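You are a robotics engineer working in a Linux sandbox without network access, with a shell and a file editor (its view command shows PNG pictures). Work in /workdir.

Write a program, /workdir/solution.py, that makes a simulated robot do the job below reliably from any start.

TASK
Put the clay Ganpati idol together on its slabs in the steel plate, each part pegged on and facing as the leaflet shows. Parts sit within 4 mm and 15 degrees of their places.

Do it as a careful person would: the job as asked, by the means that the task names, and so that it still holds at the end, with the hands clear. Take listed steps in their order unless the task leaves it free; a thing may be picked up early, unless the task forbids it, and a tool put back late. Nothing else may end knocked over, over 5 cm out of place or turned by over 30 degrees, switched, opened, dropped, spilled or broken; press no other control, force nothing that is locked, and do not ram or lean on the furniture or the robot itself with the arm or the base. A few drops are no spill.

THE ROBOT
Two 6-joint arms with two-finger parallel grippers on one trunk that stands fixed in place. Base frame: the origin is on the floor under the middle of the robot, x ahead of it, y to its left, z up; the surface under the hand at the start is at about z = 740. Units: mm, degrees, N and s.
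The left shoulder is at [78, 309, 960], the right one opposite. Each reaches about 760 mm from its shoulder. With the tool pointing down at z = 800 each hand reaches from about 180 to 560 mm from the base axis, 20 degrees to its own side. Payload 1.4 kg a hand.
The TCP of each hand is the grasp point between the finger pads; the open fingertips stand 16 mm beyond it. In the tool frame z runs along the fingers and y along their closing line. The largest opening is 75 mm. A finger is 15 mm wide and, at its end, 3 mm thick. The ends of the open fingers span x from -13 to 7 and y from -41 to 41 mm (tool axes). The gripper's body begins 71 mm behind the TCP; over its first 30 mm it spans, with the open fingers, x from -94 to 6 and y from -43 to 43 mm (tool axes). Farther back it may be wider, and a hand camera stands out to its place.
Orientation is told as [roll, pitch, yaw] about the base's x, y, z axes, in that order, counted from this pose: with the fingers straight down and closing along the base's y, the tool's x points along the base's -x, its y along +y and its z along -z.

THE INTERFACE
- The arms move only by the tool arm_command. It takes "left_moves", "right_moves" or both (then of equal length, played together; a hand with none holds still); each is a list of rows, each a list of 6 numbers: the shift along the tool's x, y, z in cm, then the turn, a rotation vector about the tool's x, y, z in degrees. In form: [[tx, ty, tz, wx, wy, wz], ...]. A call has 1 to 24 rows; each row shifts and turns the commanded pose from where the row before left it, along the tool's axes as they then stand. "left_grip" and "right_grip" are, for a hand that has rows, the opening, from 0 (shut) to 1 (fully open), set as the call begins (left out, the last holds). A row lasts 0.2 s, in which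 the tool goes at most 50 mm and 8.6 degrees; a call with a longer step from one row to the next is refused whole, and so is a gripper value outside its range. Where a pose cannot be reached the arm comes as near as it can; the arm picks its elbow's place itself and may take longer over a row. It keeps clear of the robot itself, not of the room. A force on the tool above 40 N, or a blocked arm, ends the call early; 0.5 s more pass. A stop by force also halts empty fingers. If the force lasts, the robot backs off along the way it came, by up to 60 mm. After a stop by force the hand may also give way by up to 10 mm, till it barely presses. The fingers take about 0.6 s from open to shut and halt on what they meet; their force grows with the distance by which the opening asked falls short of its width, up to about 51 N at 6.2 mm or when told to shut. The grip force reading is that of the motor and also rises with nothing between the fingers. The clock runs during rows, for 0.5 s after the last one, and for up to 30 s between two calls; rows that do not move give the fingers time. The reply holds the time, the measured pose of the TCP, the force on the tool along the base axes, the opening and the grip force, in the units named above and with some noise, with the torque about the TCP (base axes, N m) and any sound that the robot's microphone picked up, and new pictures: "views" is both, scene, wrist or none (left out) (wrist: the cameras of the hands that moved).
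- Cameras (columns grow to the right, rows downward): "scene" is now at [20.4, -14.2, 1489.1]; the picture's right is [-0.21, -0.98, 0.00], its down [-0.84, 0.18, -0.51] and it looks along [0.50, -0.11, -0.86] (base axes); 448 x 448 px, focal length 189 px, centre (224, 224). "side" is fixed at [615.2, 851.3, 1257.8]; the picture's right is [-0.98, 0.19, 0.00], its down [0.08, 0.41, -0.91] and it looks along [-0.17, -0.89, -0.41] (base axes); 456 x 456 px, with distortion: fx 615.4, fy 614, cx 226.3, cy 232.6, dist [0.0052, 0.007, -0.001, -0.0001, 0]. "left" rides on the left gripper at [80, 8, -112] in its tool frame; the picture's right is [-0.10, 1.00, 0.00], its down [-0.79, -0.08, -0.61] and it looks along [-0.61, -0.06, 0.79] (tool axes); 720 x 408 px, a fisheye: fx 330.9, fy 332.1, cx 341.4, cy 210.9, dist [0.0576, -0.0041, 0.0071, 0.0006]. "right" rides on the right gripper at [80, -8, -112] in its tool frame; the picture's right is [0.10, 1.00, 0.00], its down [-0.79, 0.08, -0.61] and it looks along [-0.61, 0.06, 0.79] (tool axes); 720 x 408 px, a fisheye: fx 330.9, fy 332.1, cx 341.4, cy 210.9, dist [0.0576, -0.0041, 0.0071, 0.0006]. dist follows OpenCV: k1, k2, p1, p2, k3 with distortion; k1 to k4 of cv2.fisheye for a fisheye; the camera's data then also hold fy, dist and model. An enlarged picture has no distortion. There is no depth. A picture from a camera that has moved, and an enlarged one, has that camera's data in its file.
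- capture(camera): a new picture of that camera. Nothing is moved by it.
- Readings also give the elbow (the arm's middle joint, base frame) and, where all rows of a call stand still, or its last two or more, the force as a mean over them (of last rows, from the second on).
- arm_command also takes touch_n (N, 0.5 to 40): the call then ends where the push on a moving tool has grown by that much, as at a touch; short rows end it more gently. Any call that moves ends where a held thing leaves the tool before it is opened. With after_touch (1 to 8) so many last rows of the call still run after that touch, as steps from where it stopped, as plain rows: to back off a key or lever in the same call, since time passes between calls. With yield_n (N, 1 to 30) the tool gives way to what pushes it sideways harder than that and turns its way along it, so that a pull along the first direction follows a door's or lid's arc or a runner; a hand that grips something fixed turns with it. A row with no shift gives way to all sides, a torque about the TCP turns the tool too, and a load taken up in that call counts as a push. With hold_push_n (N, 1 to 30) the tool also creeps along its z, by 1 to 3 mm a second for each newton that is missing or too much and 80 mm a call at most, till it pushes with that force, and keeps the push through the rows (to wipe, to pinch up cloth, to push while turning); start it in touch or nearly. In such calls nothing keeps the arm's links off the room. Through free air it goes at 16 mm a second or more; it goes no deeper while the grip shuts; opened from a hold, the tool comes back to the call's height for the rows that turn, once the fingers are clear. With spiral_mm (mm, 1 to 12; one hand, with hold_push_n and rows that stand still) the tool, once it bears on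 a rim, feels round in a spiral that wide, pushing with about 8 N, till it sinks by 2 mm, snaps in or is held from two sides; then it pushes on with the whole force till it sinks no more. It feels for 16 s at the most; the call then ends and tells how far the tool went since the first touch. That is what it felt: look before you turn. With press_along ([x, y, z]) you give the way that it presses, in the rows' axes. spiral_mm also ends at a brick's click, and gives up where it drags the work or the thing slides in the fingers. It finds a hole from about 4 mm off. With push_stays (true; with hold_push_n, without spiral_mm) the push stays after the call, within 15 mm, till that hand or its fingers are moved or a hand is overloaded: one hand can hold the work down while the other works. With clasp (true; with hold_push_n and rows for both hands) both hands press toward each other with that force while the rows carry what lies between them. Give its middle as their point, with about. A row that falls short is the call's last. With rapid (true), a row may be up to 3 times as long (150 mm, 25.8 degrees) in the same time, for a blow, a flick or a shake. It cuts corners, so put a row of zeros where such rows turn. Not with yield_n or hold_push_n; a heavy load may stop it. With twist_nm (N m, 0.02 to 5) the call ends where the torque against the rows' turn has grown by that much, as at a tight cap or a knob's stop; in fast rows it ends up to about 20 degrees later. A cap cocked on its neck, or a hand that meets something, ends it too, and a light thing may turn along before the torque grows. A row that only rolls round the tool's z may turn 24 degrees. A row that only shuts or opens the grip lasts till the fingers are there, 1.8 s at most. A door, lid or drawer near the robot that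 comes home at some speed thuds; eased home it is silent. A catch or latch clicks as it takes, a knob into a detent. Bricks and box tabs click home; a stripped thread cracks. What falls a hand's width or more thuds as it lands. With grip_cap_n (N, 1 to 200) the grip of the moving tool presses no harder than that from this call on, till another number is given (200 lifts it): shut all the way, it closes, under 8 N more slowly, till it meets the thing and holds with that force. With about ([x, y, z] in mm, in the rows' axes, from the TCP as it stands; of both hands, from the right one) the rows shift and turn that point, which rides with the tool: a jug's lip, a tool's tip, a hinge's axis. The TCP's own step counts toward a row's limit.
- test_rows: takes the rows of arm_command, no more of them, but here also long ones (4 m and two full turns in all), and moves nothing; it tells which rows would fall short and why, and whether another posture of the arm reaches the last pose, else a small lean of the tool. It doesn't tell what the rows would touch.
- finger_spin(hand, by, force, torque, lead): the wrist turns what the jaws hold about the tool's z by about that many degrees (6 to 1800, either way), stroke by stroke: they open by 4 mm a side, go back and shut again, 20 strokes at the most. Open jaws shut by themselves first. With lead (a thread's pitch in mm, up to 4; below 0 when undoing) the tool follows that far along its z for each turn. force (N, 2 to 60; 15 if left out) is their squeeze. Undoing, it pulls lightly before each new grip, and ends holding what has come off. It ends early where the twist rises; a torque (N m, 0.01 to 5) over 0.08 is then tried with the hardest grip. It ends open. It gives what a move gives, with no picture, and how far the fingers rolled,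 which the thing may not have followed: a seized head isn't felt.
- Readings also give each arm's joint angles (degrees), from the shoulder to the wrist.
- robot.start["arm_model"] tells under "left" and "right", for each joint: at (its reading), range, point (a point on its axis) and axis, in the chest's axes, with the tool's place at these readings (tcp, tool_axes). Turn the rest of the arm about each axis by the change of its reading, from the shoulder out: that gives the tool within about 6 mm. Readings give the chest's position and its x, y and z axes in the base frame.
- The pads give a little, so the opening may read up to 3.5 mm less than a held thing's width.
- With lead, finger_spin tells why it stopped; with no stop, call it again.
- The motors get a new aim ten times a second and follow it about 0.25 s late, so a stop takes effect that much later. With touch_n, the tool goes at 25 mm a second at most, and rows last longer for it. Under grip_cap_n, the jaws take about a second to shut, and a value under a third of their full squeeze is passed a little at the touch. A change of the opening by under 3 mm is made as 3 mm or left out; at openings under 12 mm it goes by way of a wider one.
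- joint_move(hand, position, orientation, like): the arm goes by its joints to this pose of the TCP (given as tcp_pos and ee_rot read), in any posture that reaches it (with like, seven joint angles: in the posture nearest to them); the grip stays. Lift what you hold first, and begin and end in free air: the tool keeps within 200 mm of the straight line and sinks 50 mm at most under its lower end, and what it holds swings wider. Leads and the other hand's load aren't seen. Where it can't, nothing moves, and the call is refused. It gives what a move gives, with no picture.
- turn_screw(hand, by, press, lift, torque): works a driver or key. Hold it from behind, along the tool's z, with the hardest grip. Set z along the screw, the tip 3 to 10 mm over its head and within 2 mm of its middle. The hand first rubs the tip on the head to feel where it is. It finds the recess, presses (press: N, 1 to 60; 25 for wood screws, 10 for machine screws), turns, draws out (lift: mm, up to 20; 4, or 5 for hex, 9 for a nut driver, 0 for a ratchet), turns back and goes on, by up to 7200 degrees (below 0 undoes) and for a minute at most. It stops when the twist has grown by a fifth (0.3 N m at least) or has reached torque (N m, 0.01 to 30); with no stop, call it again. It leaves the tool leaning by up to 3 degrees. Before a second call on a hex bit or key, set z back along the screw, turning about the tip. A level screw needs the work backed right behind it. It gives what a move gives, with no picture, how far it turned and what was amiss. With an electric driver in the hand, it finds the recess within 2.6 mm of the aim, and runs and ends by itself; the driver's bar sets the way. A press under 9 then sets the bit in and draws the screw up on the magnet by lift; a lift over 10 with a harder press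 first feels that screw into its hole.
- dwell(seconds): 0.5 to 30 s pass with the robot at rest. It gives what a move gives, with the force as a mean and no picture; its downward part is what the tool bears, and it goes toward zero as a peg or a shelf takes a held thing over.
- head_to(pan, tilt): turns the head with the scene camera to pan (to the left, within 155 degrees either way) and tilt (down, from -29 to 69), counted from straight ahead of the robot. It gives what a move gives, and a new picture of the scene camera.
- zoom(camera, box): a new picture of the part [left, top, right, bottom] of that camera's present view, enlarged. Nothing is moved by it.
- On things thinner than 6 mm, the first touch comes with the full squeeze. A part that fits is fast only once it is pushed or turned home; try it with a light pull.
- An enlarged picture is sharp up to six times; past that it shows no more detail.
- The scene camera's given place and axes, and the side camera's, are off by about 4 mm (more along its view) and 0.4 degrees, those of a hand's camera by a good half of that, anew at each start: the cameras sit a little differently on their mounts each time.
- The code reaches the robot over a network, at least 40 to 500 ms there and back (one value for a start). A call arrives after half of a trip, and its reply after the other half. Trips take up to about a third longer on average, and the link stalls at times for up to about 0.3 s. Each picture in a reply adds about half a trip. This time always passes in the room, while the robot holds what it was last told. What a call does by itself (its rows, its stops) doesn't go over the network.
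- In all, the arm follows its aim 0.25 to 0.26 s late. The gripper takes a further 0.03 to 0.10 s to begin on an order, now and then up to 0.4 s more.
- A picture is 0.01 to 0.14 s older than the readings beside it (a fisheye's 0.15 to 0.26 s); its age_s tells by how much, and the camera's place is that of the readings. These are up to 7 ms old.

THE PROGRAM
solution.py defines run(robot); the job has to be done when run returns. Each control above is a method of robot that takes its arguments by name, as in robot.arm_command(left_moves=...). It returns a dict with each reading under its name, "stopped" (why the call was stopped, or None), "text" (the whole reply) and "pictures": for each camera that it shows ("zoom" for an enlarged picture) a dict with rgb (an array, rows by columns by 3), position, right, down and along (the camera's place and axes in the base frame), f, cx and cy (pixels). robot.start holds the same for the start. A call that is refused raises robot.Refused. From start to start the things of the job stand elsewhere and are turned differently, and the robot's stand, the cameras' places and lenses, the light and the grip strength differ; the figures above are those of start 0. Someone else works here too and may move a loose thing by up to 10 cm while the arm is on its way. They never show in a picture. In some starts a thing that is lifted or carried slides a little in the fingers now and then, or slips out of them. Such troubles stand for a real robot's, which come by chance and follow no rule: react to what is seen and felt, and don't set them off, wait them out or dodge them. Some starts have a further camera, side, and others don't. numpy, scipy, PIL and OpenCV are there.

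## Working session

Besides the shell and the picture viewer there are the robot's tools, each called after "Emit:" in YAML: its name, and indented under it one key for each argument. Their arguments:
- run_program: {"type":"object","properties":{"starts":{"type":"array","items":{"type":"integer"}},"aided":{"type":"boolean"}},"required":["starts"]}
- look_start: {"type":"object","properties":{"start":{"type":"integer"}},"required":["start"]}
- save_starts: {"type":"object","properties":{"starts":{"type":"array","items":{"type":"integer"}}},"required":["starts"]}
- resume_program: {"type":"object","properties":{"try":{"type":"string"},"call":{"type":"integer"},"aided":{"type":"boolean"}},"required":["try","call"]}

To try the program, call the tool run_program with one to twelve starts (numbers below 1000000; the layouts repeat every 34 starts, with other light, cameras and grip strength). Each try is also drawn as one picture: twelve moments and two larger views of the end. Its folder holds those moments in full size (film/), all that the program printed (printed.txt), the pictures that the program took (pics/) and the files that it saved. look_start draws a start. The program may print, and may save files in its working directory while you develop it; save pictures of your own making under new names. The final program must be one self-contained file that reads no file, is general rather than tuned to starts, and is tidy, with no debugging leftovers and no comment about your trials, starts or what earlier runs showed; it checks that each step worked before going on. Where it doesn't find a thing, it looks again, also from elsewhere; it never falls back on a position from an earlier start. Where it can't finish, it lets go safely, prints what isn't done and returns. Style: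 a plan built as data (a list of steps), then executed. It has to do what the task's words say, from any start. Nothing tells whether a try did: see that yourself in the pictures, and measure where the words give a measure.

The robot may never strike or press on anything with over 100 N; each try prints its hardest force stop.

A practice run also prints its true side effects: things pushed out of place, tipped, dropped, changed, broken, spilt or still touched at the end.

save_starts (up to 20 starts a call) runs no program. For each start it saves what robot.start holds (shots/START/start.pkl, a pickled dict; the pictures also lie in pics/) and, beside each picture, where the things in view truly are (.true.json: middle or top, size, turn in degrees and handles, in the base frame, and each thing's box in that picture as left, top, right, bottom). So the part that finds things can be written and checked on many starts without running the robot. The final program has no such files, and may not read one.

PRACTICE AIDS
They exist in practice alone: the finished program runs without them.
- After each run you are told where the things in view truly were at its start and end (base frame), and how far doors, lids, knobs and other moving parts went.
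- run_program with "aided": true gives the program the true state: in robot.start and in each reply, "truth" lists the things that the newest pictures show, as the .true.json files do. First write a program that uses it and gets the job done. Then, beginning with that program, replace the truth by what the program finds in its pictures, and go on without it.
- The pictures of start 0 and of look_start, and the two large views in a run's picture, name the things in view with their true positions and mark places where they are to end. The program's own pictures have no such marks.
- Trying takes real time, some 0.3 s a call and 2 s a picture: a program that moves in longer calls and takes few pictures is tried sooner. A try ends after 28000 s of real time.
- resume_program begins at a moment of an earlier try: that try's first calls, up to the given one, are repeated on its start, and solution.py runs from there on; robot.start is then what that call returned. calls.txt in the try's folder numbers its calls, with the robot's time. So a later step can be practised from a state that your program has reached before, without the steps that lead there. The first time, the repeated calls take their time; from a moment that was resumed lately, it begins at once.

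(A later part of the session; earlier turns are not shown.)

```bash
cd /workdir && cat src/10_geometry.py src/20_kinematics.py src/30_camera.py src/60_arm.py
```

```text
import base64
import copy
import functools
import itertools
import lzma
import re
from dataclasses import dataclass, field

import cv2
import numpy as np
from scipy import ndimage, sparse
from scipy.optimize import least_squares, linear_sum_assignment
from scipy.spatial import cKDTree
from scipy.spatial.distance import cdist
from scipy.spatial.transform import Rotation
from scipy.special import expit

HANDS = ('left', 'right')
OTHER = {'left': 'right', 'right': 'left'}
SIDE = {'left': 1, 'right': -1}
X, Y, Z = np.eye(3)
TABLE = 740.0
RANDOM = np.random.default_rng(0)


class Trouble(Exception):
    """A step did not work out; the message tells what was seen or felt."""


# ======================================================================== geometry

def norm(v):
    return np.sqrt(np.einsum('...i,...i', v, v))


def unit(v):
    v = np.asarray(v, float)
    return v / (norm(v)[..., None] + 1e-12)


def turn(vector):
    """Rotation matrices from rotation vectors in degrees."""
    vector = np.radians(vector)
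    return Rotation.from_rotvec(vector.reshape(-1, 3)).as_matrix().reshape(vector.shape + (3,))


def rot(axis, degrees):
    return turn(unit(axis) * np.asarray(degrees, float)[..., None])


def rotvec(R):
    return np.degrees(Rotation.from_matrix(R.reshape(-1, 3, 3)).as_rotvec()).reshape(R.shape[:-1])


def angle(a, b):
    return np.degrees(np.arccos(np.clip(np.einsum('...i,...i', unit(a), unit(b)), -1, 1)))


def pose(R=np.eye(3), p=(0, 0, 0)):
    R, p = np.asarray(R, float), np.asarray(p, float)
    T = np.zeros(np.broadcast_shapes(R.shape[:-2], p.shape[:-1]) + (4, 4))
    T[..., :3, :3], T[..., :3, 3], T[..., 3, 3] = R, p, 1
    return T


def inv(T):
    R = np.swapaxes(T[..., :3, :3], -1, -2)
    return pose(R, -(R @ T[..., :3, 3:])[..., 0])


def apply(T, points):
    """Points (3,) or (n, 3) carried by one pose or by a stack of poses."""
    points = np.asarray(points, float)
    if points.ndim == 1:
        return T[..., :3, :3] @ points + T[..., :3, 3]
    return points @ np.swapaxes(T[..., :3, :3], -1, -2) + T[..., None, :3, 3]


def shifted(T, by):
    return pose(T[..., :3, :3], T[..., :3, 3] + np.asarray(by, float))


def nudge(x):
    """The pose of a small turn x[:3] (degrees) and a shift x[3:]."""
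    return pose(turn(x[..., :3]), x[..., 3:6])


def frame(z, x):
    """Axes with the given z, and with x as near to the given one as that allows."""
    z = unit(z)
    y = unit(np.cross(z, x))
    return np.stack([np.cross(y, z), y, np.broadcast_to(z, y.shape)], -1)


def bearing(azimuth, elevation):
    a, e = np.broadcast_arrays(np.radians(azimuth), np.radians(elevation))
    return np.stack([np.cos(e) * np.cos(a), np.cos(e) * np.sin(a), np.sin(e)], -1)


def between(A, B, share):
    """Poses on the straight way from A to B."""
    share = np.asarray(share, float)[..., None]
    return pose(A[:3, :3] @ turn(rotvec(A[:3, :3].T @ B[:3, :3]) * share), A[:3, 3] + (B[:3, 3] - A[:3, 3]) * share)

# ======================================================================== kinematics

SHOULDER = {'left': np.array([60.0, 300.0, 960.0]), 'right': np.array([60.0, -300.0, 960.0])}
JOINTS = ((2, (0, 0, 0)), (1, (20, 0, 0)), (1, (0, 0, 264)), (1, (245, 0, 60)), (2, (74, 0, 0)), (0, (0, 0, 0)))
LIMITS = np.array([[-148, 148], [-88, 118], [2, 175], [-88, 88], [-88, 88], [-118, 118.0]])
FLANGE = pose([[0, 0, 1], [0, 1, 0], [-1, 0, 0]], (166.3, 0, -44))
DOWN = np.diag([-1.0, 1.0, -1.0])
LINK_MASSES = ((1, (0, 0, 132), 1.5), (2, (130, 0, 50), 1.0), (3, (50, 0, 20), 0.45), (4, (10, 0, 0), 0.4),
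               (5, (70, 0, 0), 0.7))
HOME_JOINTS = np.array([0, 11, 109, 60, 0, 0.0])


def link_frames(hand, q):
    """Frames of the six links and of the tool for joint angles (..., 6)."""
    q = np.radians(np.asarray(q, float) - [0, 0, 90, 0, 0, 0])
    T, frames = pose(p=SHOULDER[hand]), []
    for k, (axis, offset) in enumerate(JOINTS):
        J = pose(p=np.broadcast_to(offset, q.shape[:-1] + (3,)))
        i, j = (axis + 1) % 3, (axis + 2) % 3
        J[..., i, i] = J[..., j, j] = np.cos(q[..., k])
        J[..., j, i] = np.sin(q[..., k])
        J[..., i, j] = -J[..., j, i]
        T = T @ J
        frames.append(T)
    return frames + [T @ FLANGE]


def fk(hand, q):
    return link_frames(hand, q)[-1]


def ik(hand, T):
    """Joint angles for tool poses (..., 4, 4), and how many degrees they keep from the nearest limit."""
    R, p = T[..., :3, :3], T[..., :3, 3]
    w = p - 166.3 * R[..., 2] - 44 * R[..., 0] - SHOULDER[hand]
    q1 = np.arctan2(w[..., 1], w[..., 0])
    M = R @ FLANGE[:3, :3].T
    c, s = np.cos(q1)[..., None], np.sin(q1)[..., None]
    n0, n1, n2 = c * M[..., 0, :] + s * M[..., 1, :], c * M[..., 1, :] - s * M[..., 0, :], M[..., 2, :]
    q5 = np.arcsin(np.clip(n1[..., 0], -1, 1))
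    q6 = np.arctan2(-n1[..., 2], n1[..., 1])
    pitch = np.arctan2(-n2[..., 0], n0[..., 0])
    r = np.hypot(w[..., 0], w[..., 1]) - 20 - 74 * np.cos(pitch)
    h = w[..., 2] + 74 * np.sin(pitch)
    upper, fore = 264.0, np.hypot(245, 60)
    cos_bend = (r * r + h * h - upper ** 2 - fore ** 2) / (2 * upper * fore)
    bend = np.arccos(np.clip(cos_bend, -1, 1))
    q2 = np.arctan2(r, h) - np.arctan2(fore * np.sin(bend), upper + fore * np.cos(bend))
    q3 = bend + np.arctan2(60, 245)
    q4 = (pitch - q2 - q3 + 1.5 * np.pi) % (2 * np.pi) - np.pi
    q = np.degrees(np.stack([q1, q2, q3, q4, q5, q6], -1))
    margin = np.minimum(q - LIMITS[:, 0], LIMITS[:, 1] - q).min(-1)
    stretch = np.where(cos_bend < 1, np.degrees(bend) - 12, -12 - 100 * (cos_bend - 1))
    return q, np.minimum(margin, stretch)


def sag(hand, q):
    """How far the links hang off their motors' angles under their own weight, in degrees."""
    frames = link_frames(hand, q)
    torque = np.zeros(np.shape(q))
    for link, centre, mass in LINK_MASSES:
        for j in range(link + 1):
            lever = apply(frames[link], centre) - frames[j][..., :3, 3]
            axis = frames[j][..., :3, JOINTS[j][0]]
            torque[..., j] += 0.00981 * mass * (lever[..., 0] * axis[..., 1] - lever[..., 1] * axis[..., 0])
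    return (torque * [0, 0.059, 0.025, 0.40, 0.50, 0] + np.tanh(torque / 0.05) * [0, 0, 0, 0.10, 0.11, 0]
            + (q - HOME_JOINTS) * [0, 0.0037, 0.0052, 0.0039, 0.0022, 0] + [0, -0.56, 0.08, 0.23, 0, 0])


def backlash(lag):
    """How far the links trail their motors, from how far the motors trail their command."""
    return np.clip(lag, -0.4, 0.4) * [-0.38, -0.07, 0, 0, 0, 0] + np.tanh(lag / 0.05) * [0, 0, 0, 0, 0.03, -0.07]


def read_pose(reply, hand):
    R = Rotation.from_euler('xyz', reply[hand + '_ee_rot'], degrees=True).as_matrix() @ DOWN
    return pose(R, reply[hand + '_tcp_pos'])


class ArmModel:
    """Where an arm truly is. Its errors: six joint zeros, a shift of the shoulder, the seat of the camera."""
    SPREAD = np.array([0.5, 0.35, 0.4, 2.4, 2.0, 2.5, 1.3, 1.3, 1.3, 0.12, 0.12, 0.12, 1.3, 1.3, 3.4])

    def __init__(self, hand, nominal_mount):
        self.hand, self.nominal_mount = hand, nominal_mount
        self.set(np.zeros(15))

    def set(self, errors):
        self.errors, self.zeros = errors, errors[:6]
        home = fk(self.hand, [HOME_JOINTS, HOME_JOINTS + self.zeros])[:, :3, 3]
        self.shift = errors[6:9] + home[0] - home[1] + [0, 1.1 * SIDE[self.hand], 1.5]
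        self.mount = self.nominal_mount @ nudge(errors[9:])

    def links(self, q):
        return [shifted(T, self.shift) for T in link_frames(self.hand, q)]

    def tool(self, q):
        """The tool's pose at true joint angles."""
        return shifted(fk(self.hand, q), self.shift)

    def motors(self, q):
        """What the motors read at true joint angles."""
        return q - self.zeros - sag(self.hand, q - self.zeros)

    def solve(self, T):
        """True joint angles for true tool poses, and the margin that the motors then keep from their limits."""
        q, margin = ik(self.hand, shifted(T, -self.shift))
        motors = q - self.zeros
        limit = np.minimum(motors - LIMITS[:, 0], LIMITS[:, 1] - motors).min(-1)
        return q, np.minimum(np.minimum(limit, motors[..., 2] - 26), margin + 2)

# ======================================================================== cameras

class View:
    """One picture with its camera. T takes the camera's axes (right, down, along) to the base frame.

    A picture from a gripper also tells its hand, and the grippers' bodies that stood in it."""

    def __init__(self, rgb, T, f, c, fisheye=None):
        self.rgb, self.T, self.f, self.c, self.fisheye = rgb, T, np.broadcast_to(f, 2), np.asarray(c), fisheye
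        self.hand, self.hidden_by = None, []

    @classmethod
    def of(cls, picture):
        U, _, Vt = np.linalg.svd(np.stack([picture['right'], picture['down'], picture['along']], 1))
        return cls(picture['rgb'], pose(U @ Vt, picture['position']), [picture['f'], picture.get('fy', picture['f'])],
                   [picture['cx'], picture['cy']], picture['dist'] if picture.get('model') == 'fisheye' else None)

    @property
    def eye(self):
        return self.T[:3, 3]

    def maps(self):
        band = 16 * max(10, 16000 // self.rgb.shape[1])
        tops = range(0, len(self.rgb), band)
        maps = np.concatenate([clay_maps(self.rgb[max(top - 48, 0):top + band + 48])[min(top, 48):][:band] for top in tops])
        maps *= self.rgb.any(2, keepdims=True)
        return np.ascontiguousarray(maps[..., 0]), np.ascontiguousarray(maps[..., 1:])

    @property
    def clay(self):
        return self.maps[0]

    @property
    def edges(self):
        return self.maps[1]

    def at(self, T):
        """The same picture with its camera's pose told in another frame."""
        view = copy.copy(self)
        view.T = T
        return view

    def pixels(self, P):
        """Pixels of points given in the camera's axes."""
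        if self.fisheye is None:
            return P[..., :2] / np.maximum(P[..., 2:], 1.0) * self.f + self.c
        r = np.hypot(P[..., 0], P[..., 1]) + 1e-9
        a = np.arctan2(r, P[..., 2])
        bent = a * np.polyval([*self.fisheye[::-1], 1], a * a)
        return P[..., :2] * (bent / r)[..., None] * self.f + self.c

    def project(self, points):
        return self.pixels((np.asarray(points, float) - self.eye) @ self.T[:3, :3])

    def rays(self, uv):
        m = (np.asarray(uv, float) - self.c) / self.f
        return unit(np.concatenate([m, np.ones_like(m[..., :1])], -1)) @ self.T[:3, :3].T

    def on_level(self, uv, z):
        d = self.rays(uv)
        return self.eye + d * ((z - self.eye[2]) / d[..., 2:])

    def scale(self, point):
        """Pixels to the millimetre at a point."""
        return self.f[0] / norm(np.asarray(point, float) - self.eye)

    def shows(self, uv, border=2):
        return ((uv > border) & (uv < np.array(self.rgb.shape[1::-1]) - border)).all(-1)

    def repaint(self, other, image=None):
        """Another view's picture, or a map laid over that, as this camera sees it from the same place."""
        mine, its = (np.array([[v.f[0], 0, v.c[0] - 0.5], [0, v.f[1], v.c[1] - 0.5], [0, 0, 1]]) for v in (self, other))
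        return cv2.warpPerspective(other.rgb if image is None else image,
                                   mine @ self.T[:3, :3].T @ other.T[:3, :3] @ np.linalg.inv(its), self.rgb.shape[1::-1])

    def facing(self, centre, radius, scale):
        """The picture as a camera at the same place would take it that looks straight at a point."""
        half = int(radius * scale)
        view = View(np.zeros((2 * half, 2 * half, 3), np.uint8), pose(frame(centre - self.eye, self.T[:3, 0]), self.eye),
                    scale * norm(centre - self.eye), (half, half))
        view.hand, view.hidden_by = self.hand, self.hidden_by
        view.rgb = view.repaint(self, cv2.GaussianBlur(self.rgb, (0, 0), max(0.3, 0.35 * self.f[0] / view.f[0])))
        return view

# ======================================================================== driving one arm

STILL = [0.0] * 6
FRICTION = np.array([0.19, 0.4, 0.26, 0.22, 0.25, 0.25])
PARKED = np.array([100, -10, 105, 75, 0, 0.0])


def stations_along(poses, mm):
    """Poses, a row apart, that lead through the given ones at so many mm a row, easing in and out."""
    poses = np.array(poses)
    steps = inv(poses[:-1]) @ poses[1:]
    way = np.cumsum(np.r_[0, np.maximum(norm(steps[:, :3, 3]) / mm, norm(rotvec(steps[:, :3, :3])) / min(7.8, mm / 4))])
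    for count in itertools.count(1):
        speeds = np.minimum(0.4 * np.minimum(np.arange(count) + 1, count - np.arange(count)), 1)
        if speeds.sum() >= way[-1]:
            places = np.interp(np.cumsum(speeds[:-1]) / speeds.sum() * way[-1], way, np.arange(len(poses)))
            return [*(between(poses[int(at)], poses[int(at) + 1], at % 1) for at in places), poses[-1]]


def rows_to(aim, stations):
    """The rows that lead from an aim through stations, rounded as the robot takes them, and the aim they end at."""
    rows = []
    for station in stations:
        step = inv(aim) @ station
        rows.append(np.round(np.r_[step[:3, 3] / 10, rotvec(step[:3, :3])], 2))
        aim = aim @ pose(turn(rows[-1][3:]), 10 * rows[-1][:3])
    return [row.tolist() for row in rows], aim


class OutOfReach(Trouble):
    """The robot can't follow a way that was planned for it."""


class Arm:
    """One arm, moved in true joint angles and true poses.

    aim is the pose that its motors were last told, load the piece that it holds, told in the tool's axes."""

    def __init__(self, robot, hand):
        self.robot, self.hand = robot, hand
        self.lens = View.of(robot.start['pictures'][hand])
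        self.aim, self.aim_known = read_pose(robot.start, hand), False
        self.model = ArmModel(hand, inv(self.aim) @ self.lens.T)
        self.other, self.load, self.barred = None, None, np.zeros((0, 6))
        self.note(robot.start)

    def note(self, reply):
        self.reply, self.motors = reply, ik(self.hand, read_pose(reply, self.hand))[0]
        self.gap = reply[self.hand + '_finger_gap']
        self.force = np.array(reply.get(self.hand + '_mean force', reply[self.hand + '_ft_force']))
        return reply

    @property
    def lag(self):
        return ik(self.hand, self.aim)[0] - self.motors

    @property
    def posture(self):
        return self.motors + sag(self.hand, self.motors) + backlash(self.lag)

    @property
    def q(self):
        return self.posture + self.model.zeros

    @property
    def tool(self):
        return self.model.tool(self.q)

    @property
    def held(self):
        return Piece(self.load.kind, self.tool @ self.load.T)

    def solve(self, T):
        """True joint angles for tool poses, and their margin from the limits and from postures that were refused."""
        q, margin = self.model.solve(T)
        return q, np.minimum(margin, norm(q[..., None, :] - self.barred).min(-1, initial=100) - 8)

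    def leeway(self, q, gap, obstacles, fine=True, load=None):
        """How far the fingers and a load keep from obstacles; gaps count the less the farther up the arm they lie."""
        links, fingers = self.model.links(q), finger_balls(gap, fine)
        if load:
            fingers = np.r_[fingers, carried(load.T, balls_round(load.solid, load.radius / 40 if fine else 6))]
        return np.min([clearance(obstacles, carried(links[6], fingers), ROOMY),
                       clearance(obstacles, carried(links[6], wrist_balls(fine)), 2 * ROOMY + 5) / 2 - 2.2,
                       clearance(obstacles, link_balls(links), 3 * ROOMY + 6) / 3 - 2], 0)

    def allowed(self, q):
        """Whether the hand keeps off the robot's body and its own upper arm."""
        links = self.model.links(q)
        hand = carried(links[6], np.r_[finger_balls(60, False), wrist_balls(False)])
        upper_arm = limb(apply(inv(links[1]), hand[..., :3]), (0, 0, 0, 38), (0, 0, 264, 38))
        return (np.minimum(robot_body(hand[..., :3]), upper_arm) > hand[..., 3]).all(-1)

    def obstacles(self, T=None):
        """What the other arm has to keep clear of, as this one stands or with its tool at T; the load comes last."""
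        links = self.model.links(self.q if T is None else self.model.solve(T)[0])
        return [Balls(np.r_[link_balls(links), carried(links[6], WRIST_MOTORS)]), *hand_bodies(links[6], self.gap),
                *([Piece(self.load.kind, links[6] @ self.load.T)] if self.load else [])]

    def call(self, rows, grip=None, **options):
        if grip is not None:
            options[self.hand + '_grip'] = float(np.clip(grip / 75, 0, 1))
        return self.note(self.robot.arm_command(**{self.hand + '_moves': rows}, **options))

    def wait(self, rows=3, **options):
        return self.call([STILL] * rows, **options)

    def recover_aim(self):
        """After a stop the robot keeps an aim of its own; telling it the pose that it has makes the aim known."""
        if not self.aim_known:
            reply = self.wait(1)
            try:
                self.note(self.robot.joint_move(hand=self.hand, position=reply[self.hand + '_tcp_pos'],
                                                orientation=reply[self.hand + '_ee_rot']))
            except self.robot.Refused:
                return
            self.aim, self.aim_known = read_pose(reply, self.hand), True

    def send(self, aims, still=0, mm=40, test=False, **options):
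        """Leads the motors' aim through the poses. Gives why the arm was stopped, if it was."""
        stations = stations_along([self.aim, *aims], mm)
        for first in range(0, len(stations), 21):
            rows, aim = rows_to(self.aim, stations[first:first + 21])
            if test:
                self.test(rows, stations[first:first + 21])
            reply = self.call(rows + [STILL] * still * (first + 21 >= len(stations)), **options)
            if reply['stopped'] or 'out of reach' in reply['text']:
                self.aim, self.aim_known = fk(self.hand, self.motors), False
                return reply['stopped'] or 'out of reach'
            self.aim = aim
        return None

    def test(self, rows, stations):
        """Raises OutOfReach, and bars that posture from now on, if one of the rows would fall short."""
        text = self.robot.test_rows(**{self.hand + '_moves': rows})['text']
        if 'every row is in reach' not in text:
            number = re.search(r'row (\d+)', text)
            motors = ik(self.hand, stations[min(int(number[1]), len(rows)) - 1 if number else -1])[0]
            self.barred = np.r_[self.barred, [motors + sag(self.hand, motors) + self.model.zeros]]
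            raise OutOfReach(f'the {self.hand} arm cannot go that way')

    def follow(self, path, **options):
        """Goes through true joint angles (n, 6); a stop on the way is a trouble."""
        stopped = self.send(fk(self.hand, self.model.motors(np.asarray(path))), test=True, **options)
        if stopped:
            raise Trouble(f'the {self.hand} arm was stopped on its way: {stopped}')

    def steer(self, T, mm=14, since=None, bias=0.0):
        """A straight step to a true pose. The aim leads each joint that is to move by what its friction takes."""
        q = self.model.solve(T)[0]
        lead = FRICTION * np.tanh(3 * (q - (self.q if since is None else since)) / FRICTION)
        stopped = self.send([fk(self.hand, self.model.motors(q) + lead + bias)], mm=mm)
        if stopped:
            raise Trouble(f'the {self.hand} arm was stopped: {stopped}')

    def creep(self, goal, way, step, within=np.inf, guided=0.0, give=3.5):
        """Goes along a line to a goal in short steps, till it trails by give; tells how far short of it the tool is.

        It gets within so many mm of the line before the goal, or before a last stretch on which something guides it."""
        def on_line(short):
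            return shifted(goal, -short * way)

        told, bias, waits = (goal - self.tool)[:3, 3] @ way, np.zeros(6), 0
        for count in range(60):
            off = (goal - self.tool)[:3, 3]
            left, aside = off @ way, norm(np.cross(off, way))
            keep('creep', left, aside, left - told, self.force)  # dev
            free = left > guided - 1 or not guided
            linger = free and left < guided + 1 and aside > within and waits < 5
            if left - told > give:
                self.steer(shifted(self.tool, 0.5 * way), 2, self.model.solve(shifted(self.tool, 0.5 * way))[0])
                break
            if left < 0.7 and not linger:
                break
            if count and free:
                bias += 0.2 * (self.model.solve(on_line(left))[0] - self.q)
            since = None if free else self.model.solve(on_line(told))[0]
            waits += linger
            told -= 0 if linger else min(step, left - guided if left > guided + 1 else left)
            self.steer(on_line(told), max(step / 2, 1), since, bias)
        return left

    def settle(self):
        """Waits till the arm is at rest."""
        for _ in range(4):
            before = self.tool
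            self.wait(2)
            if norm((self.tool - before)[:3, 3]) < 0.6:
                break

    def look(self, centre, radius, scale=None):
        """An enlarged picture of a ball round a point, at so many pixels a mm if that is given."""
        view = enlarge(self.robot, self.hand, self.lens.at(self.tool @ self.model.mount), centre, radius)
        self.motors = ik(self.hand, view.T @ inv(self.model.nominal_mount))[0]
        view = view.at(self.tool @ self.model.mount)
        view.hand = self.hand
        view.hidden_by = hand_bodies(self.tool, self.gap)[1:] + hand_bodies(self.other.tool, self.other.gap)
        return view.facing(centre, radius, scale) if scale else view


def enlarge(robot, camera, lens, centre, radius):
    height, width = lens.rgb.shape[:2]
    uv = lens.project(centre)
    half = int(np.clip(radius * lens.scale(centre), width / 12, height / 2))
    left, top = (int(np.clip(middle - half, 0, size - 2 * half)) for middle, size in zip(uv, (width, height)))
    return View.of(robot.zoom(camera=camera, box=[left, top, left + 2 * half, top + 2 * half])['pictures']['zoom'])
```

```bash
cd /workdir && cat src/70_moving.py src/72_looking.py
```

```text
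# ======================================================================== moving both arms about the room

OVERHEAD = TABLE + 75
OPEN = 75.0


def lowest(tools, load=None):
    """The height of the lowest point of a hand and its load."""
    balls = np.r_[finger_balls(OPEN, False), wrist_balls(False)]
    if load:
        balls = np.r_[balls, carried(load.T, balls_round(load.solid, 6))]
    return (tools[..., 2, :3] @ balls[:, :3].T - balls[:, 3]).min(-1) + tools[..., 2, 3]


class Rig:
    """Both arms and their ways through the room. doubt is by how much the room and the hands may yet be off."""

    def __init__(self, robot):
        self.robot, self.arms, self.doubt = robot, [Arm(robot, hand) for hand in HANDS], 0
        self.arms[0].other, self.arms[1].other = self.arms[::-1]
        self.room = Room(pose(p=(470, 0, TABLE)), [], [Box.standing((650, 0), (1000, 3000), 0, TABLE + 175)])

    def obstacles(self, arm):
        return [Padded(thing, self.doubt) for thing in self.room.obstacles() + arm.other.obstacles()]

    def way(self, arm, goal):
        """The corners of a way to joint angles. Only near its ends may it come low or close to things."""
        def free(q):
            links = arm.model.links(q)
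            same, margin = arm.solve(links[6])
            apart = links[6][:, None, :3, 3] - tools[:, :3, 3]
            near_end = norm((q[:, None] - ends) * EFFORT).min(1) < 6
            good = (norm(same - q) < 1) & (near_end | (margin > least_margin) & arm.allowed(q))
            good &= norm((links[4][:, :3, 3] - SHOULDER[arm.hand])[:, :2]) > 90
            good &= lowest(links[6], arm.load) > np.minimum((lows + 0.6 * norm(apart[..., :2])).min(1), OVERHEAD)
            if arm.load:
                good &= near_end | self.room.on_table(links[6][:, :3, 3])
            need, doubtful = np.minimum((gaps + 0.15 * norm(apart)).min(1), 9), np.flatnonzero(good)
            for fine in (False, True):
                doubtful = doubtful[arm.leeway(q[doubtful], arm.gap, obstacles, fine, arm.load) < need[doubtful]]
            good[doubtful] = False
            return good

        obstacles, ends = self.obstacles(arm), np.array([arm.q, goal])
        tools = arm.model.tool(ends)
        gaps, lows = arm.leeway(ends, arm.gap, obstacles, True, arm.load) - 0.3, lowest(tools, arm.load) - 3
        least_margin = min(2.5, arm.solve(tools)[1].min() - 0.2)
        raised = [arm.solve(np.array([shifted(backed(tool, back), up * Z) for back, up in
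                                      ((0, 50), (50, 0), (0, 140), (50, 50), (110, 60), (50, 140))])) for tool in tools]
        return find_path(*ends, free, [q[margin > 3] for q, margin in raised])

    def travel(self, arm, goal, opening=None, right_of_way=True):
        """Takes an arm to joint angles, with its fingers no wider on the way than they are to be there."""
        if opening is not None and opening < arm.gap - 2:
            arm.wait(1, grip=opening)
        for _ in range(4):
            arm.recover_aim()
            corners = self.way(arm, goal)
            if corners is None:
                if not (right_of_way and self.step_aside(arm.other)):
                    break
                continue
            try:
                for start, end in zip(corners, corners[1:]):
                    arm.follow(joint_line(start, end), mm=30 if arm.load else 42)
            except OutOfReach:
                continue
            if opening is not None and opening > arm.gap + 2:
                arm.wait(1, grip=opening)
            return
        raise OutOfReach(f'the {arm.hand} arm finds no way')

    def step_aside(self, arm):
        """Parks an arm if it is empty and not parked yet; tells whether it did."""
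        if arm.load or abs(arm.q[0]) > 90:
            return False
        self.travel(arm, PARKED * [SIDE[arm.hand], 1, 1, 1, 1, 1], right_of_way=False)
        return True

    def approach(self, arm, tool, away, opening=None):
        """Brings a tool to a shift away from a pose, with the other arm out of the way from there on."""
        q = arm.solve(np.array([shifted(tool, away), tool, backed(tool, STAND_OFF)]))[0]
        if arm.leeway(q, OPEN, arm.other.obstacles(), False, arm.load).min() < ROOMY - 1:
            self.step_aside(arm.other)
        self.travel(arm, q[0], opening)

    def vantages(self, arm, points, ranges, elevations, dislike, unseen=(), keep_off=(), floor=OVERHEAD):
        """Joint angles from which an arm's camera has points in sight, the best first. Unseen pieces hide nothing."""
        count = 8000
        ways = bearing(RANDOM.uniform(0, 360, count), RANDOM.uniform(*elevations, count))
        distances = RANDOM.uniform(*ranges, count)
        eyes = points.mean(0) + ways * distances[:, None]
        axes = frame(-ways, RANDOM.normal(size=ways.shape)) @ rot(X, -RANDOM.uniform(10, 18, count))
        tools = pose(axes, eyes) @ inv(arm.model.mount)
        q, margin = arm.solve(tools)
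        costs = dislike(ways, q) + distances / 100 + norm((q - arm.q) * EFFORT) / 80
        good = np.flatnonzero(margin > 4)
        good = good[lowest(tools[good]) > floor]
        good = good[np.argsort(costs[good])[:500]]
        good = good[arm.allowed(q[good]) & (arm.leeway(q[good], OPEN, [*self.obstacles(arm), *keep_off], False) > 8)][:150]
        sights = points[:, None] + (eyes[good, None] - points)[:, :, None] * np.geomspace(0.03, 0.9, 20)[:, None]
        hiding = [*self.room.furniture, *self.room.pieces(*unseen), *arm.other.obstacles()[:4], *keep_off]
        hidden = clearance(hiding, np.pad(sights, [(0, 0)] * 3 + [(0, 1)]), 2) < 0.5
        return q[good[np.argsort(costs[good] + 8 * hidden.mean(1))]]

    def visit(self, arm, postures):
        """Takes an arm to the first of some postures that it can get to, and lets it come to rest."""
        for q in postures[:4]:
            try:
                self.travel(arm, q, OPEN)
            except OutOfReach:
                continue
            arm.settle()
            return
        raise OutOfReach(f'the {arm.hand} camera cannot get there')
# ======================================================================== finding out where things are

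NEIGHBOURHOOD = 95.0


class Scout:
    """Keeps the room up to date with the cameras."""

    def __init__(self, rig):
        self.rig, self.robot, self.scene_error, self.inspected = rig, rig.robot, np.eye(4), []

    @property
    def room(self):
        return self.rig.room

    def overview(self, pan=-10, tilt=58):
        """The table as the scene camera shows it with the empty arms out of the way."""
        for arm in self.rig.arms:
            self.rig.step_aside(arm)
        whole = View.of(self.robot.head_to(pan=pan, tilt=tilt)['pictures']['scene'])
        uv = whole.project([(x, y, TABLE) for x in range(180, 860, 20) for y in range(-760, 560, 20)])
        tiles, side = [], 75
        for top in np.arange(uv[:, 1].min(), uv[:, 1].max() - 12, 62):
            u = uv[(uv[:, 1] >= top) & (uv[:, 1] < top + side), 0]
            for left in np.linspace(u.min(), u.max() - side, int(np.ceil((np.ptp(u) - side) / 64)) + 1):
                corner = np.clip([left, top], 0, len(whole.rgb) - side).astype(int)
                reply = self.robot.zoom(camera='scene', box=[*corner.tolist(), *(corner + side).tolist()])
                tiles.append(View.of(reply['pictures']['zoom']))
        plan = mosaic(tiles, whole, (150, -800), (930, 620))
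        plan.T = self.scene_error @ plan.T
        return plan

    def survey(self):
        """Finds the slabs, the furniture and the parts roughly, from above."""
        for pan, tilt in ((-10, 58), (-22, 52), (2, 62)):
            plan = self.overview(pan, tilt)
            base = find_base(plan)
            if base is not None:
                break
        else:
            raise Trouble('the slabs are not to be seen')
        self.scene_error = pose(p=(base[:3, 3] - plan.eye) * (TABLE - base[2, 3]) / (base[2, 3] - plan.eye[2]))
        plan.T, base = self.scene_error @ plan.T, self.scene_error @ base
        self.rig.room, self.rig.doubt = Room(base, *find_furniture(plan, base)), 18
        self.guess(plan, False)

    def guess(self, plan, in_plate):
        """Puts what an overview shows in the place of earlier guesses."""
        room = self.room
        room.loose = [piece for piece in room.loose if piece.sure and plan.clay[silhouette(piece, plan)].mean() > 0.3]
        room.loose += recognise(plan, self.missing(), room.pieces(), room.levels,
                                lambda at: room.on_table(at) and (in_plate or norm((at - room.base[:3, 3])[:2]) > 150))
        keep('plan', plan, room)  # dev

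    def missing(self):
        """The kinds of the parts that are neither seated, nor held, nor surely found."""
        kinds = [step.kind for step in PLAN if step.name not in self.room.seated]
        for piece in [arm.load for arm in self.rig.arms if arm.load] + [piece for piece in self.room.loose if piece.sure]:
            if piece.kind in kinds:
                kinds.remove(piece.kind)
        return kinds

    def calibrate(self):
        """Learns the arms' errors from the pegs of the bare slabs, seen in many postures."""
        rig, base, sightings = self.rig, self.room.base, []
        for arm in rig.arms:
            visited, seen = [arm.q], 0
            while seen < 10 and len(visited) < 20:
                rig.visit(arm, rig.vantages(arm, apply(base, BASE_PEGS), (200, 400), (25, 88),
                                            lambda ways, q: -cdist(q, visited).min(1) / 20))
                visited.append(arm.q)
                view = arm.look(base[:3, 3] + 25 * Z, 130)
                match = match_base_pegs(view, base, 50)
                if match:
                    sightings.append(Sighting(view, arm.posture, *match))
                    seen += 1
            rig.step_aside(arm)
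        models = {arm.hand: arm.model for arm in rig.arms}
        misses = calibrate(sightings, models, base)[1] if sightings else []
        sightings = [sighting for sighting, miss in zip(sightings, misses) if miss < 2.5]
        if min(sum(sighting.view.hand == hand for sighting in sightings) for hand in HANDS) < 5:
            raise Trouble('the pegs on the slabs do not show well enough')
        found, misses = calibrate(sightings, models, base)
        log('calibrated', misses, (found - base)[:3, 3])  # dev
        self.room.move(found @ inv(base))
        self.scene_error, rig.doubt = found @ inv(base) @ self.scene_error, 0

    def take_vantage(self, arm, centre, pieces, earlier, ranges=(220, 340), elevations=(20, 85)):
        """Brings a camera to see a place or the pieces there from another side than earlier pictures did."""
        def dislike(ways, _):
            return 8 * np.maximum(ways @ sides.T - 0.4, 0).max(1, initial=0) + 3 * (ways[:, 2] - 0.75) ** 2

        sides = np.reshape([unit(view.eye - centre) for view in earlier], (-1, 3))
        points = centre + 15 * np.r_[bearing(np.arange(0, 360, 90), 0), [Z]]
        if norm((arm.other.tool[:3, 3] - centre)[:2]) < 260:
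            self.rig.step_aside(arm.other)
        self.rig.visit(arm, self.rig.vantages(arm, points, ranges, elevations, dislike, pieces))

    def inspect(self, centre, pieces=()):
        """Looks at a place closely and brings the loose parts there up to date; gives those, and the pictures."""
        def near(at, radius=0.0):
            return (norm((at - centre)[:2]) < NEIGHBOURHOOD + 0.3 * radius and room.on_table(at)
                    and all(view.shows(view.project(at), 0.5 * radius * view.scale(at)) for view in views))

        arm = min((arm for arm in self.rig.arms if not arm.load), key=lambda arm: norm(centre - SHOULDER[arm.hand]))
        room, views = self.room, []
        for _ in range(2):
            self.take_vantage(arm, centre, pieces, views)
            views.append(arm.look(centre, 135))
        expected = [piece for piece in room.loose if piece in pieces or near(piece.centre, piece.radius)]
        found = [piece for piece in sorted(expected, key=lambda piece: -piece.share) if self.confirm(piece, views)]
        unseated = [step.kind for step in PLAN if step.name not in room.seated]
        for view in views:
            for piece in recognise(view.facing(centre, 135, 1.6), unseated, room.pieces(), room.levels, near):
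                expected.append(piece)
                room.loose.append(piece)
                if self.confirm(piece, views):
                    found.append(piece)
                    alike = [other for other in room.loose if other.sure and other.kind is piece.kind]
                    for other in alike if len(alike) > unseated.count(piece.kind) else []:
                        other.sure = other in found
        for piece in expected:
            if piece not in found and min(unexplained(view, room.pieces())[silhouette(piece, view, 1)].mean()
                                          for view in close_ups(piece, views)) > 0.3:
                room.loose.append(piece)
        self.inspected.append(centre)
        return found, views

    def confirm(self, piece, views):
        """Makes sure of a loose piece from close pictures, or strikes it off."""
        known = self.room.pieces(piece)
        seen = tested([piece], close_ups(piece, views), known)[0] if piece.sure else piece
        if not piece.sure or seen.share < piece.share - 0.12:
            seen = identify(piece, views, known, self.room.levels)
        log('seen', piece.kind.shape.__name__, piece.sure, round(seen.share, 2), seen.centre - piece.centre)  # dev
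        keep('confirm', seen, views, known)  # dev
        piece.sure = seen.share > 0.62
        if piece.sure:
            piece.T, piece.share = seen.T, seen.share
        else:
            self.room.loose.remove(piece)
        return piece.sure

    def find(self, kind, seat):
        """The loose part of a kind that lies nearest to a seat, as close pictures have just shown it, and those."""
        looked = []
        for search in (list, self.look_over, self.unseen_places):
            places = search()
            while True:
                likely = sorted((piece for piece in self.room.loose if piece.kind is kind
                                 and all(norm(piece.centre - centre) > 25 for centre in looked)),
                                key=lambda piece: norm(piece.centre - seat) - 300 * piece.sure)[:1]
                if not likely and not places:
                    break
                centre = likely[0].centre if likely else places.pop(0)
                looked += [centre] * len(likely)
                try:
                    found, views = self.inspect(centre, likely)
                except OutOfReach:
                    continue
                for piece in found:
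                    if piece.kind is kind and (piece in likely or norm(piece.centre - centre) < 25):
                        return piece, views
        raise Trouble('it is nowhere to be seen')

    def look_over(self):
        """Renews the guesses from a new overview; gives their places."""
        self.guess(self.overview(), True)
        return [piece.centre for piece in sorted(self.room.loose, key=lambda piece: piece.share) if not piece.sure]

    def unseen_places(self):
        """Places all over the table: first those on the boards that no close picture has covered."""
        room = self.room
        places = np.array([(room.base[0, 3] + ahead, y, BOARD) for ahead in range(-190, 280, 115) for y in range(-690, 500, 115)])
        places = places[room.on_table(places)]
        ranks = np.min([np.maximum(board.distance(places), 0) for board in room.levels], 0)
        ranks += 300 * (norm(places - room.base[:3, 3]) < 150) + 300 * (cdist(places, [*self.inspected, Z]).min(1) < 50)
        return list(places[np.argsort(ranks)])

    def fit_idol(self, views, pivot, reach, doubted=(), holder=None):
        """Fits the seated parts and a holder's load to pictures, in the first one's reckoning; gives their shares."""
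        room, idol = self.room, loosely(np.eye(4), pivot, (0.4, 0.4, 0.7), reach / 3)
        things = {}
        for name, piece in room.seated.items():
            play = (0, 0) if name == 'slabs' else ((2, 2, 6), 1.2) if name in doubted else ((0.8, 0.8, 2), 0.4)
            things[name] = piece.solid, (*idol, *loosely(piece.T, apply(piece.T, piece.kind.hole), *play))
        if holder:
            things['load'] = holder.load.solid, (holder.tool, *loosely(holder.load.T, (0, 0, 4), (2, 4, 2), (2, 1, 2)))
        shots = [Shot(view, () if view is views[0] else loosely(view.T, pivot, 0.4, reach / 2), things, room.loose)
                 for view in views]
        for shot in shots if reach > 4 else []:
            slide([shot], shot.camera[1] if shot is not shots[0] else idol[1], reach)
        fit(shots, (3, 2.5, 2, 1.3, 0.9, 0.9))
        log('fitted', 'idol', idol[1].x, 'cam', *(shot.camera[1].x[3:] for shot in shots[1:]),  # dev
            *((name, things[name][1][-2].x) for name in (['load'] if holder else [*doubted][-1:])))  # dev
        keep('observe', shots)  # dev
        for name, piece in room.seated.items():
            piece.T = end_of(things[name][1])
        if holder:
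            holder.load.T = inv(holder.tool) @ end_of(things['load'][1])
        return {name: agreement(shots, name) for name in things}

    def review(self, doubted):
        """Looks at the idol from several sides; gives the shares of its parts."""
        centre, views = apply(self.room.base, (0, 0, 60)), []
        for arm in self.rig.arms:
            for _ in range(0 if arm.load else 2):
                self.take_vantage(arm, centre, list(self.room.seated.values()), views, (260, 380), (12, 60))
                views.append(arm.look(centre, 135, 2))
        shares = self.fit_idol(views, centre, 8, doubted)
        self.room.level()
        return shares
```

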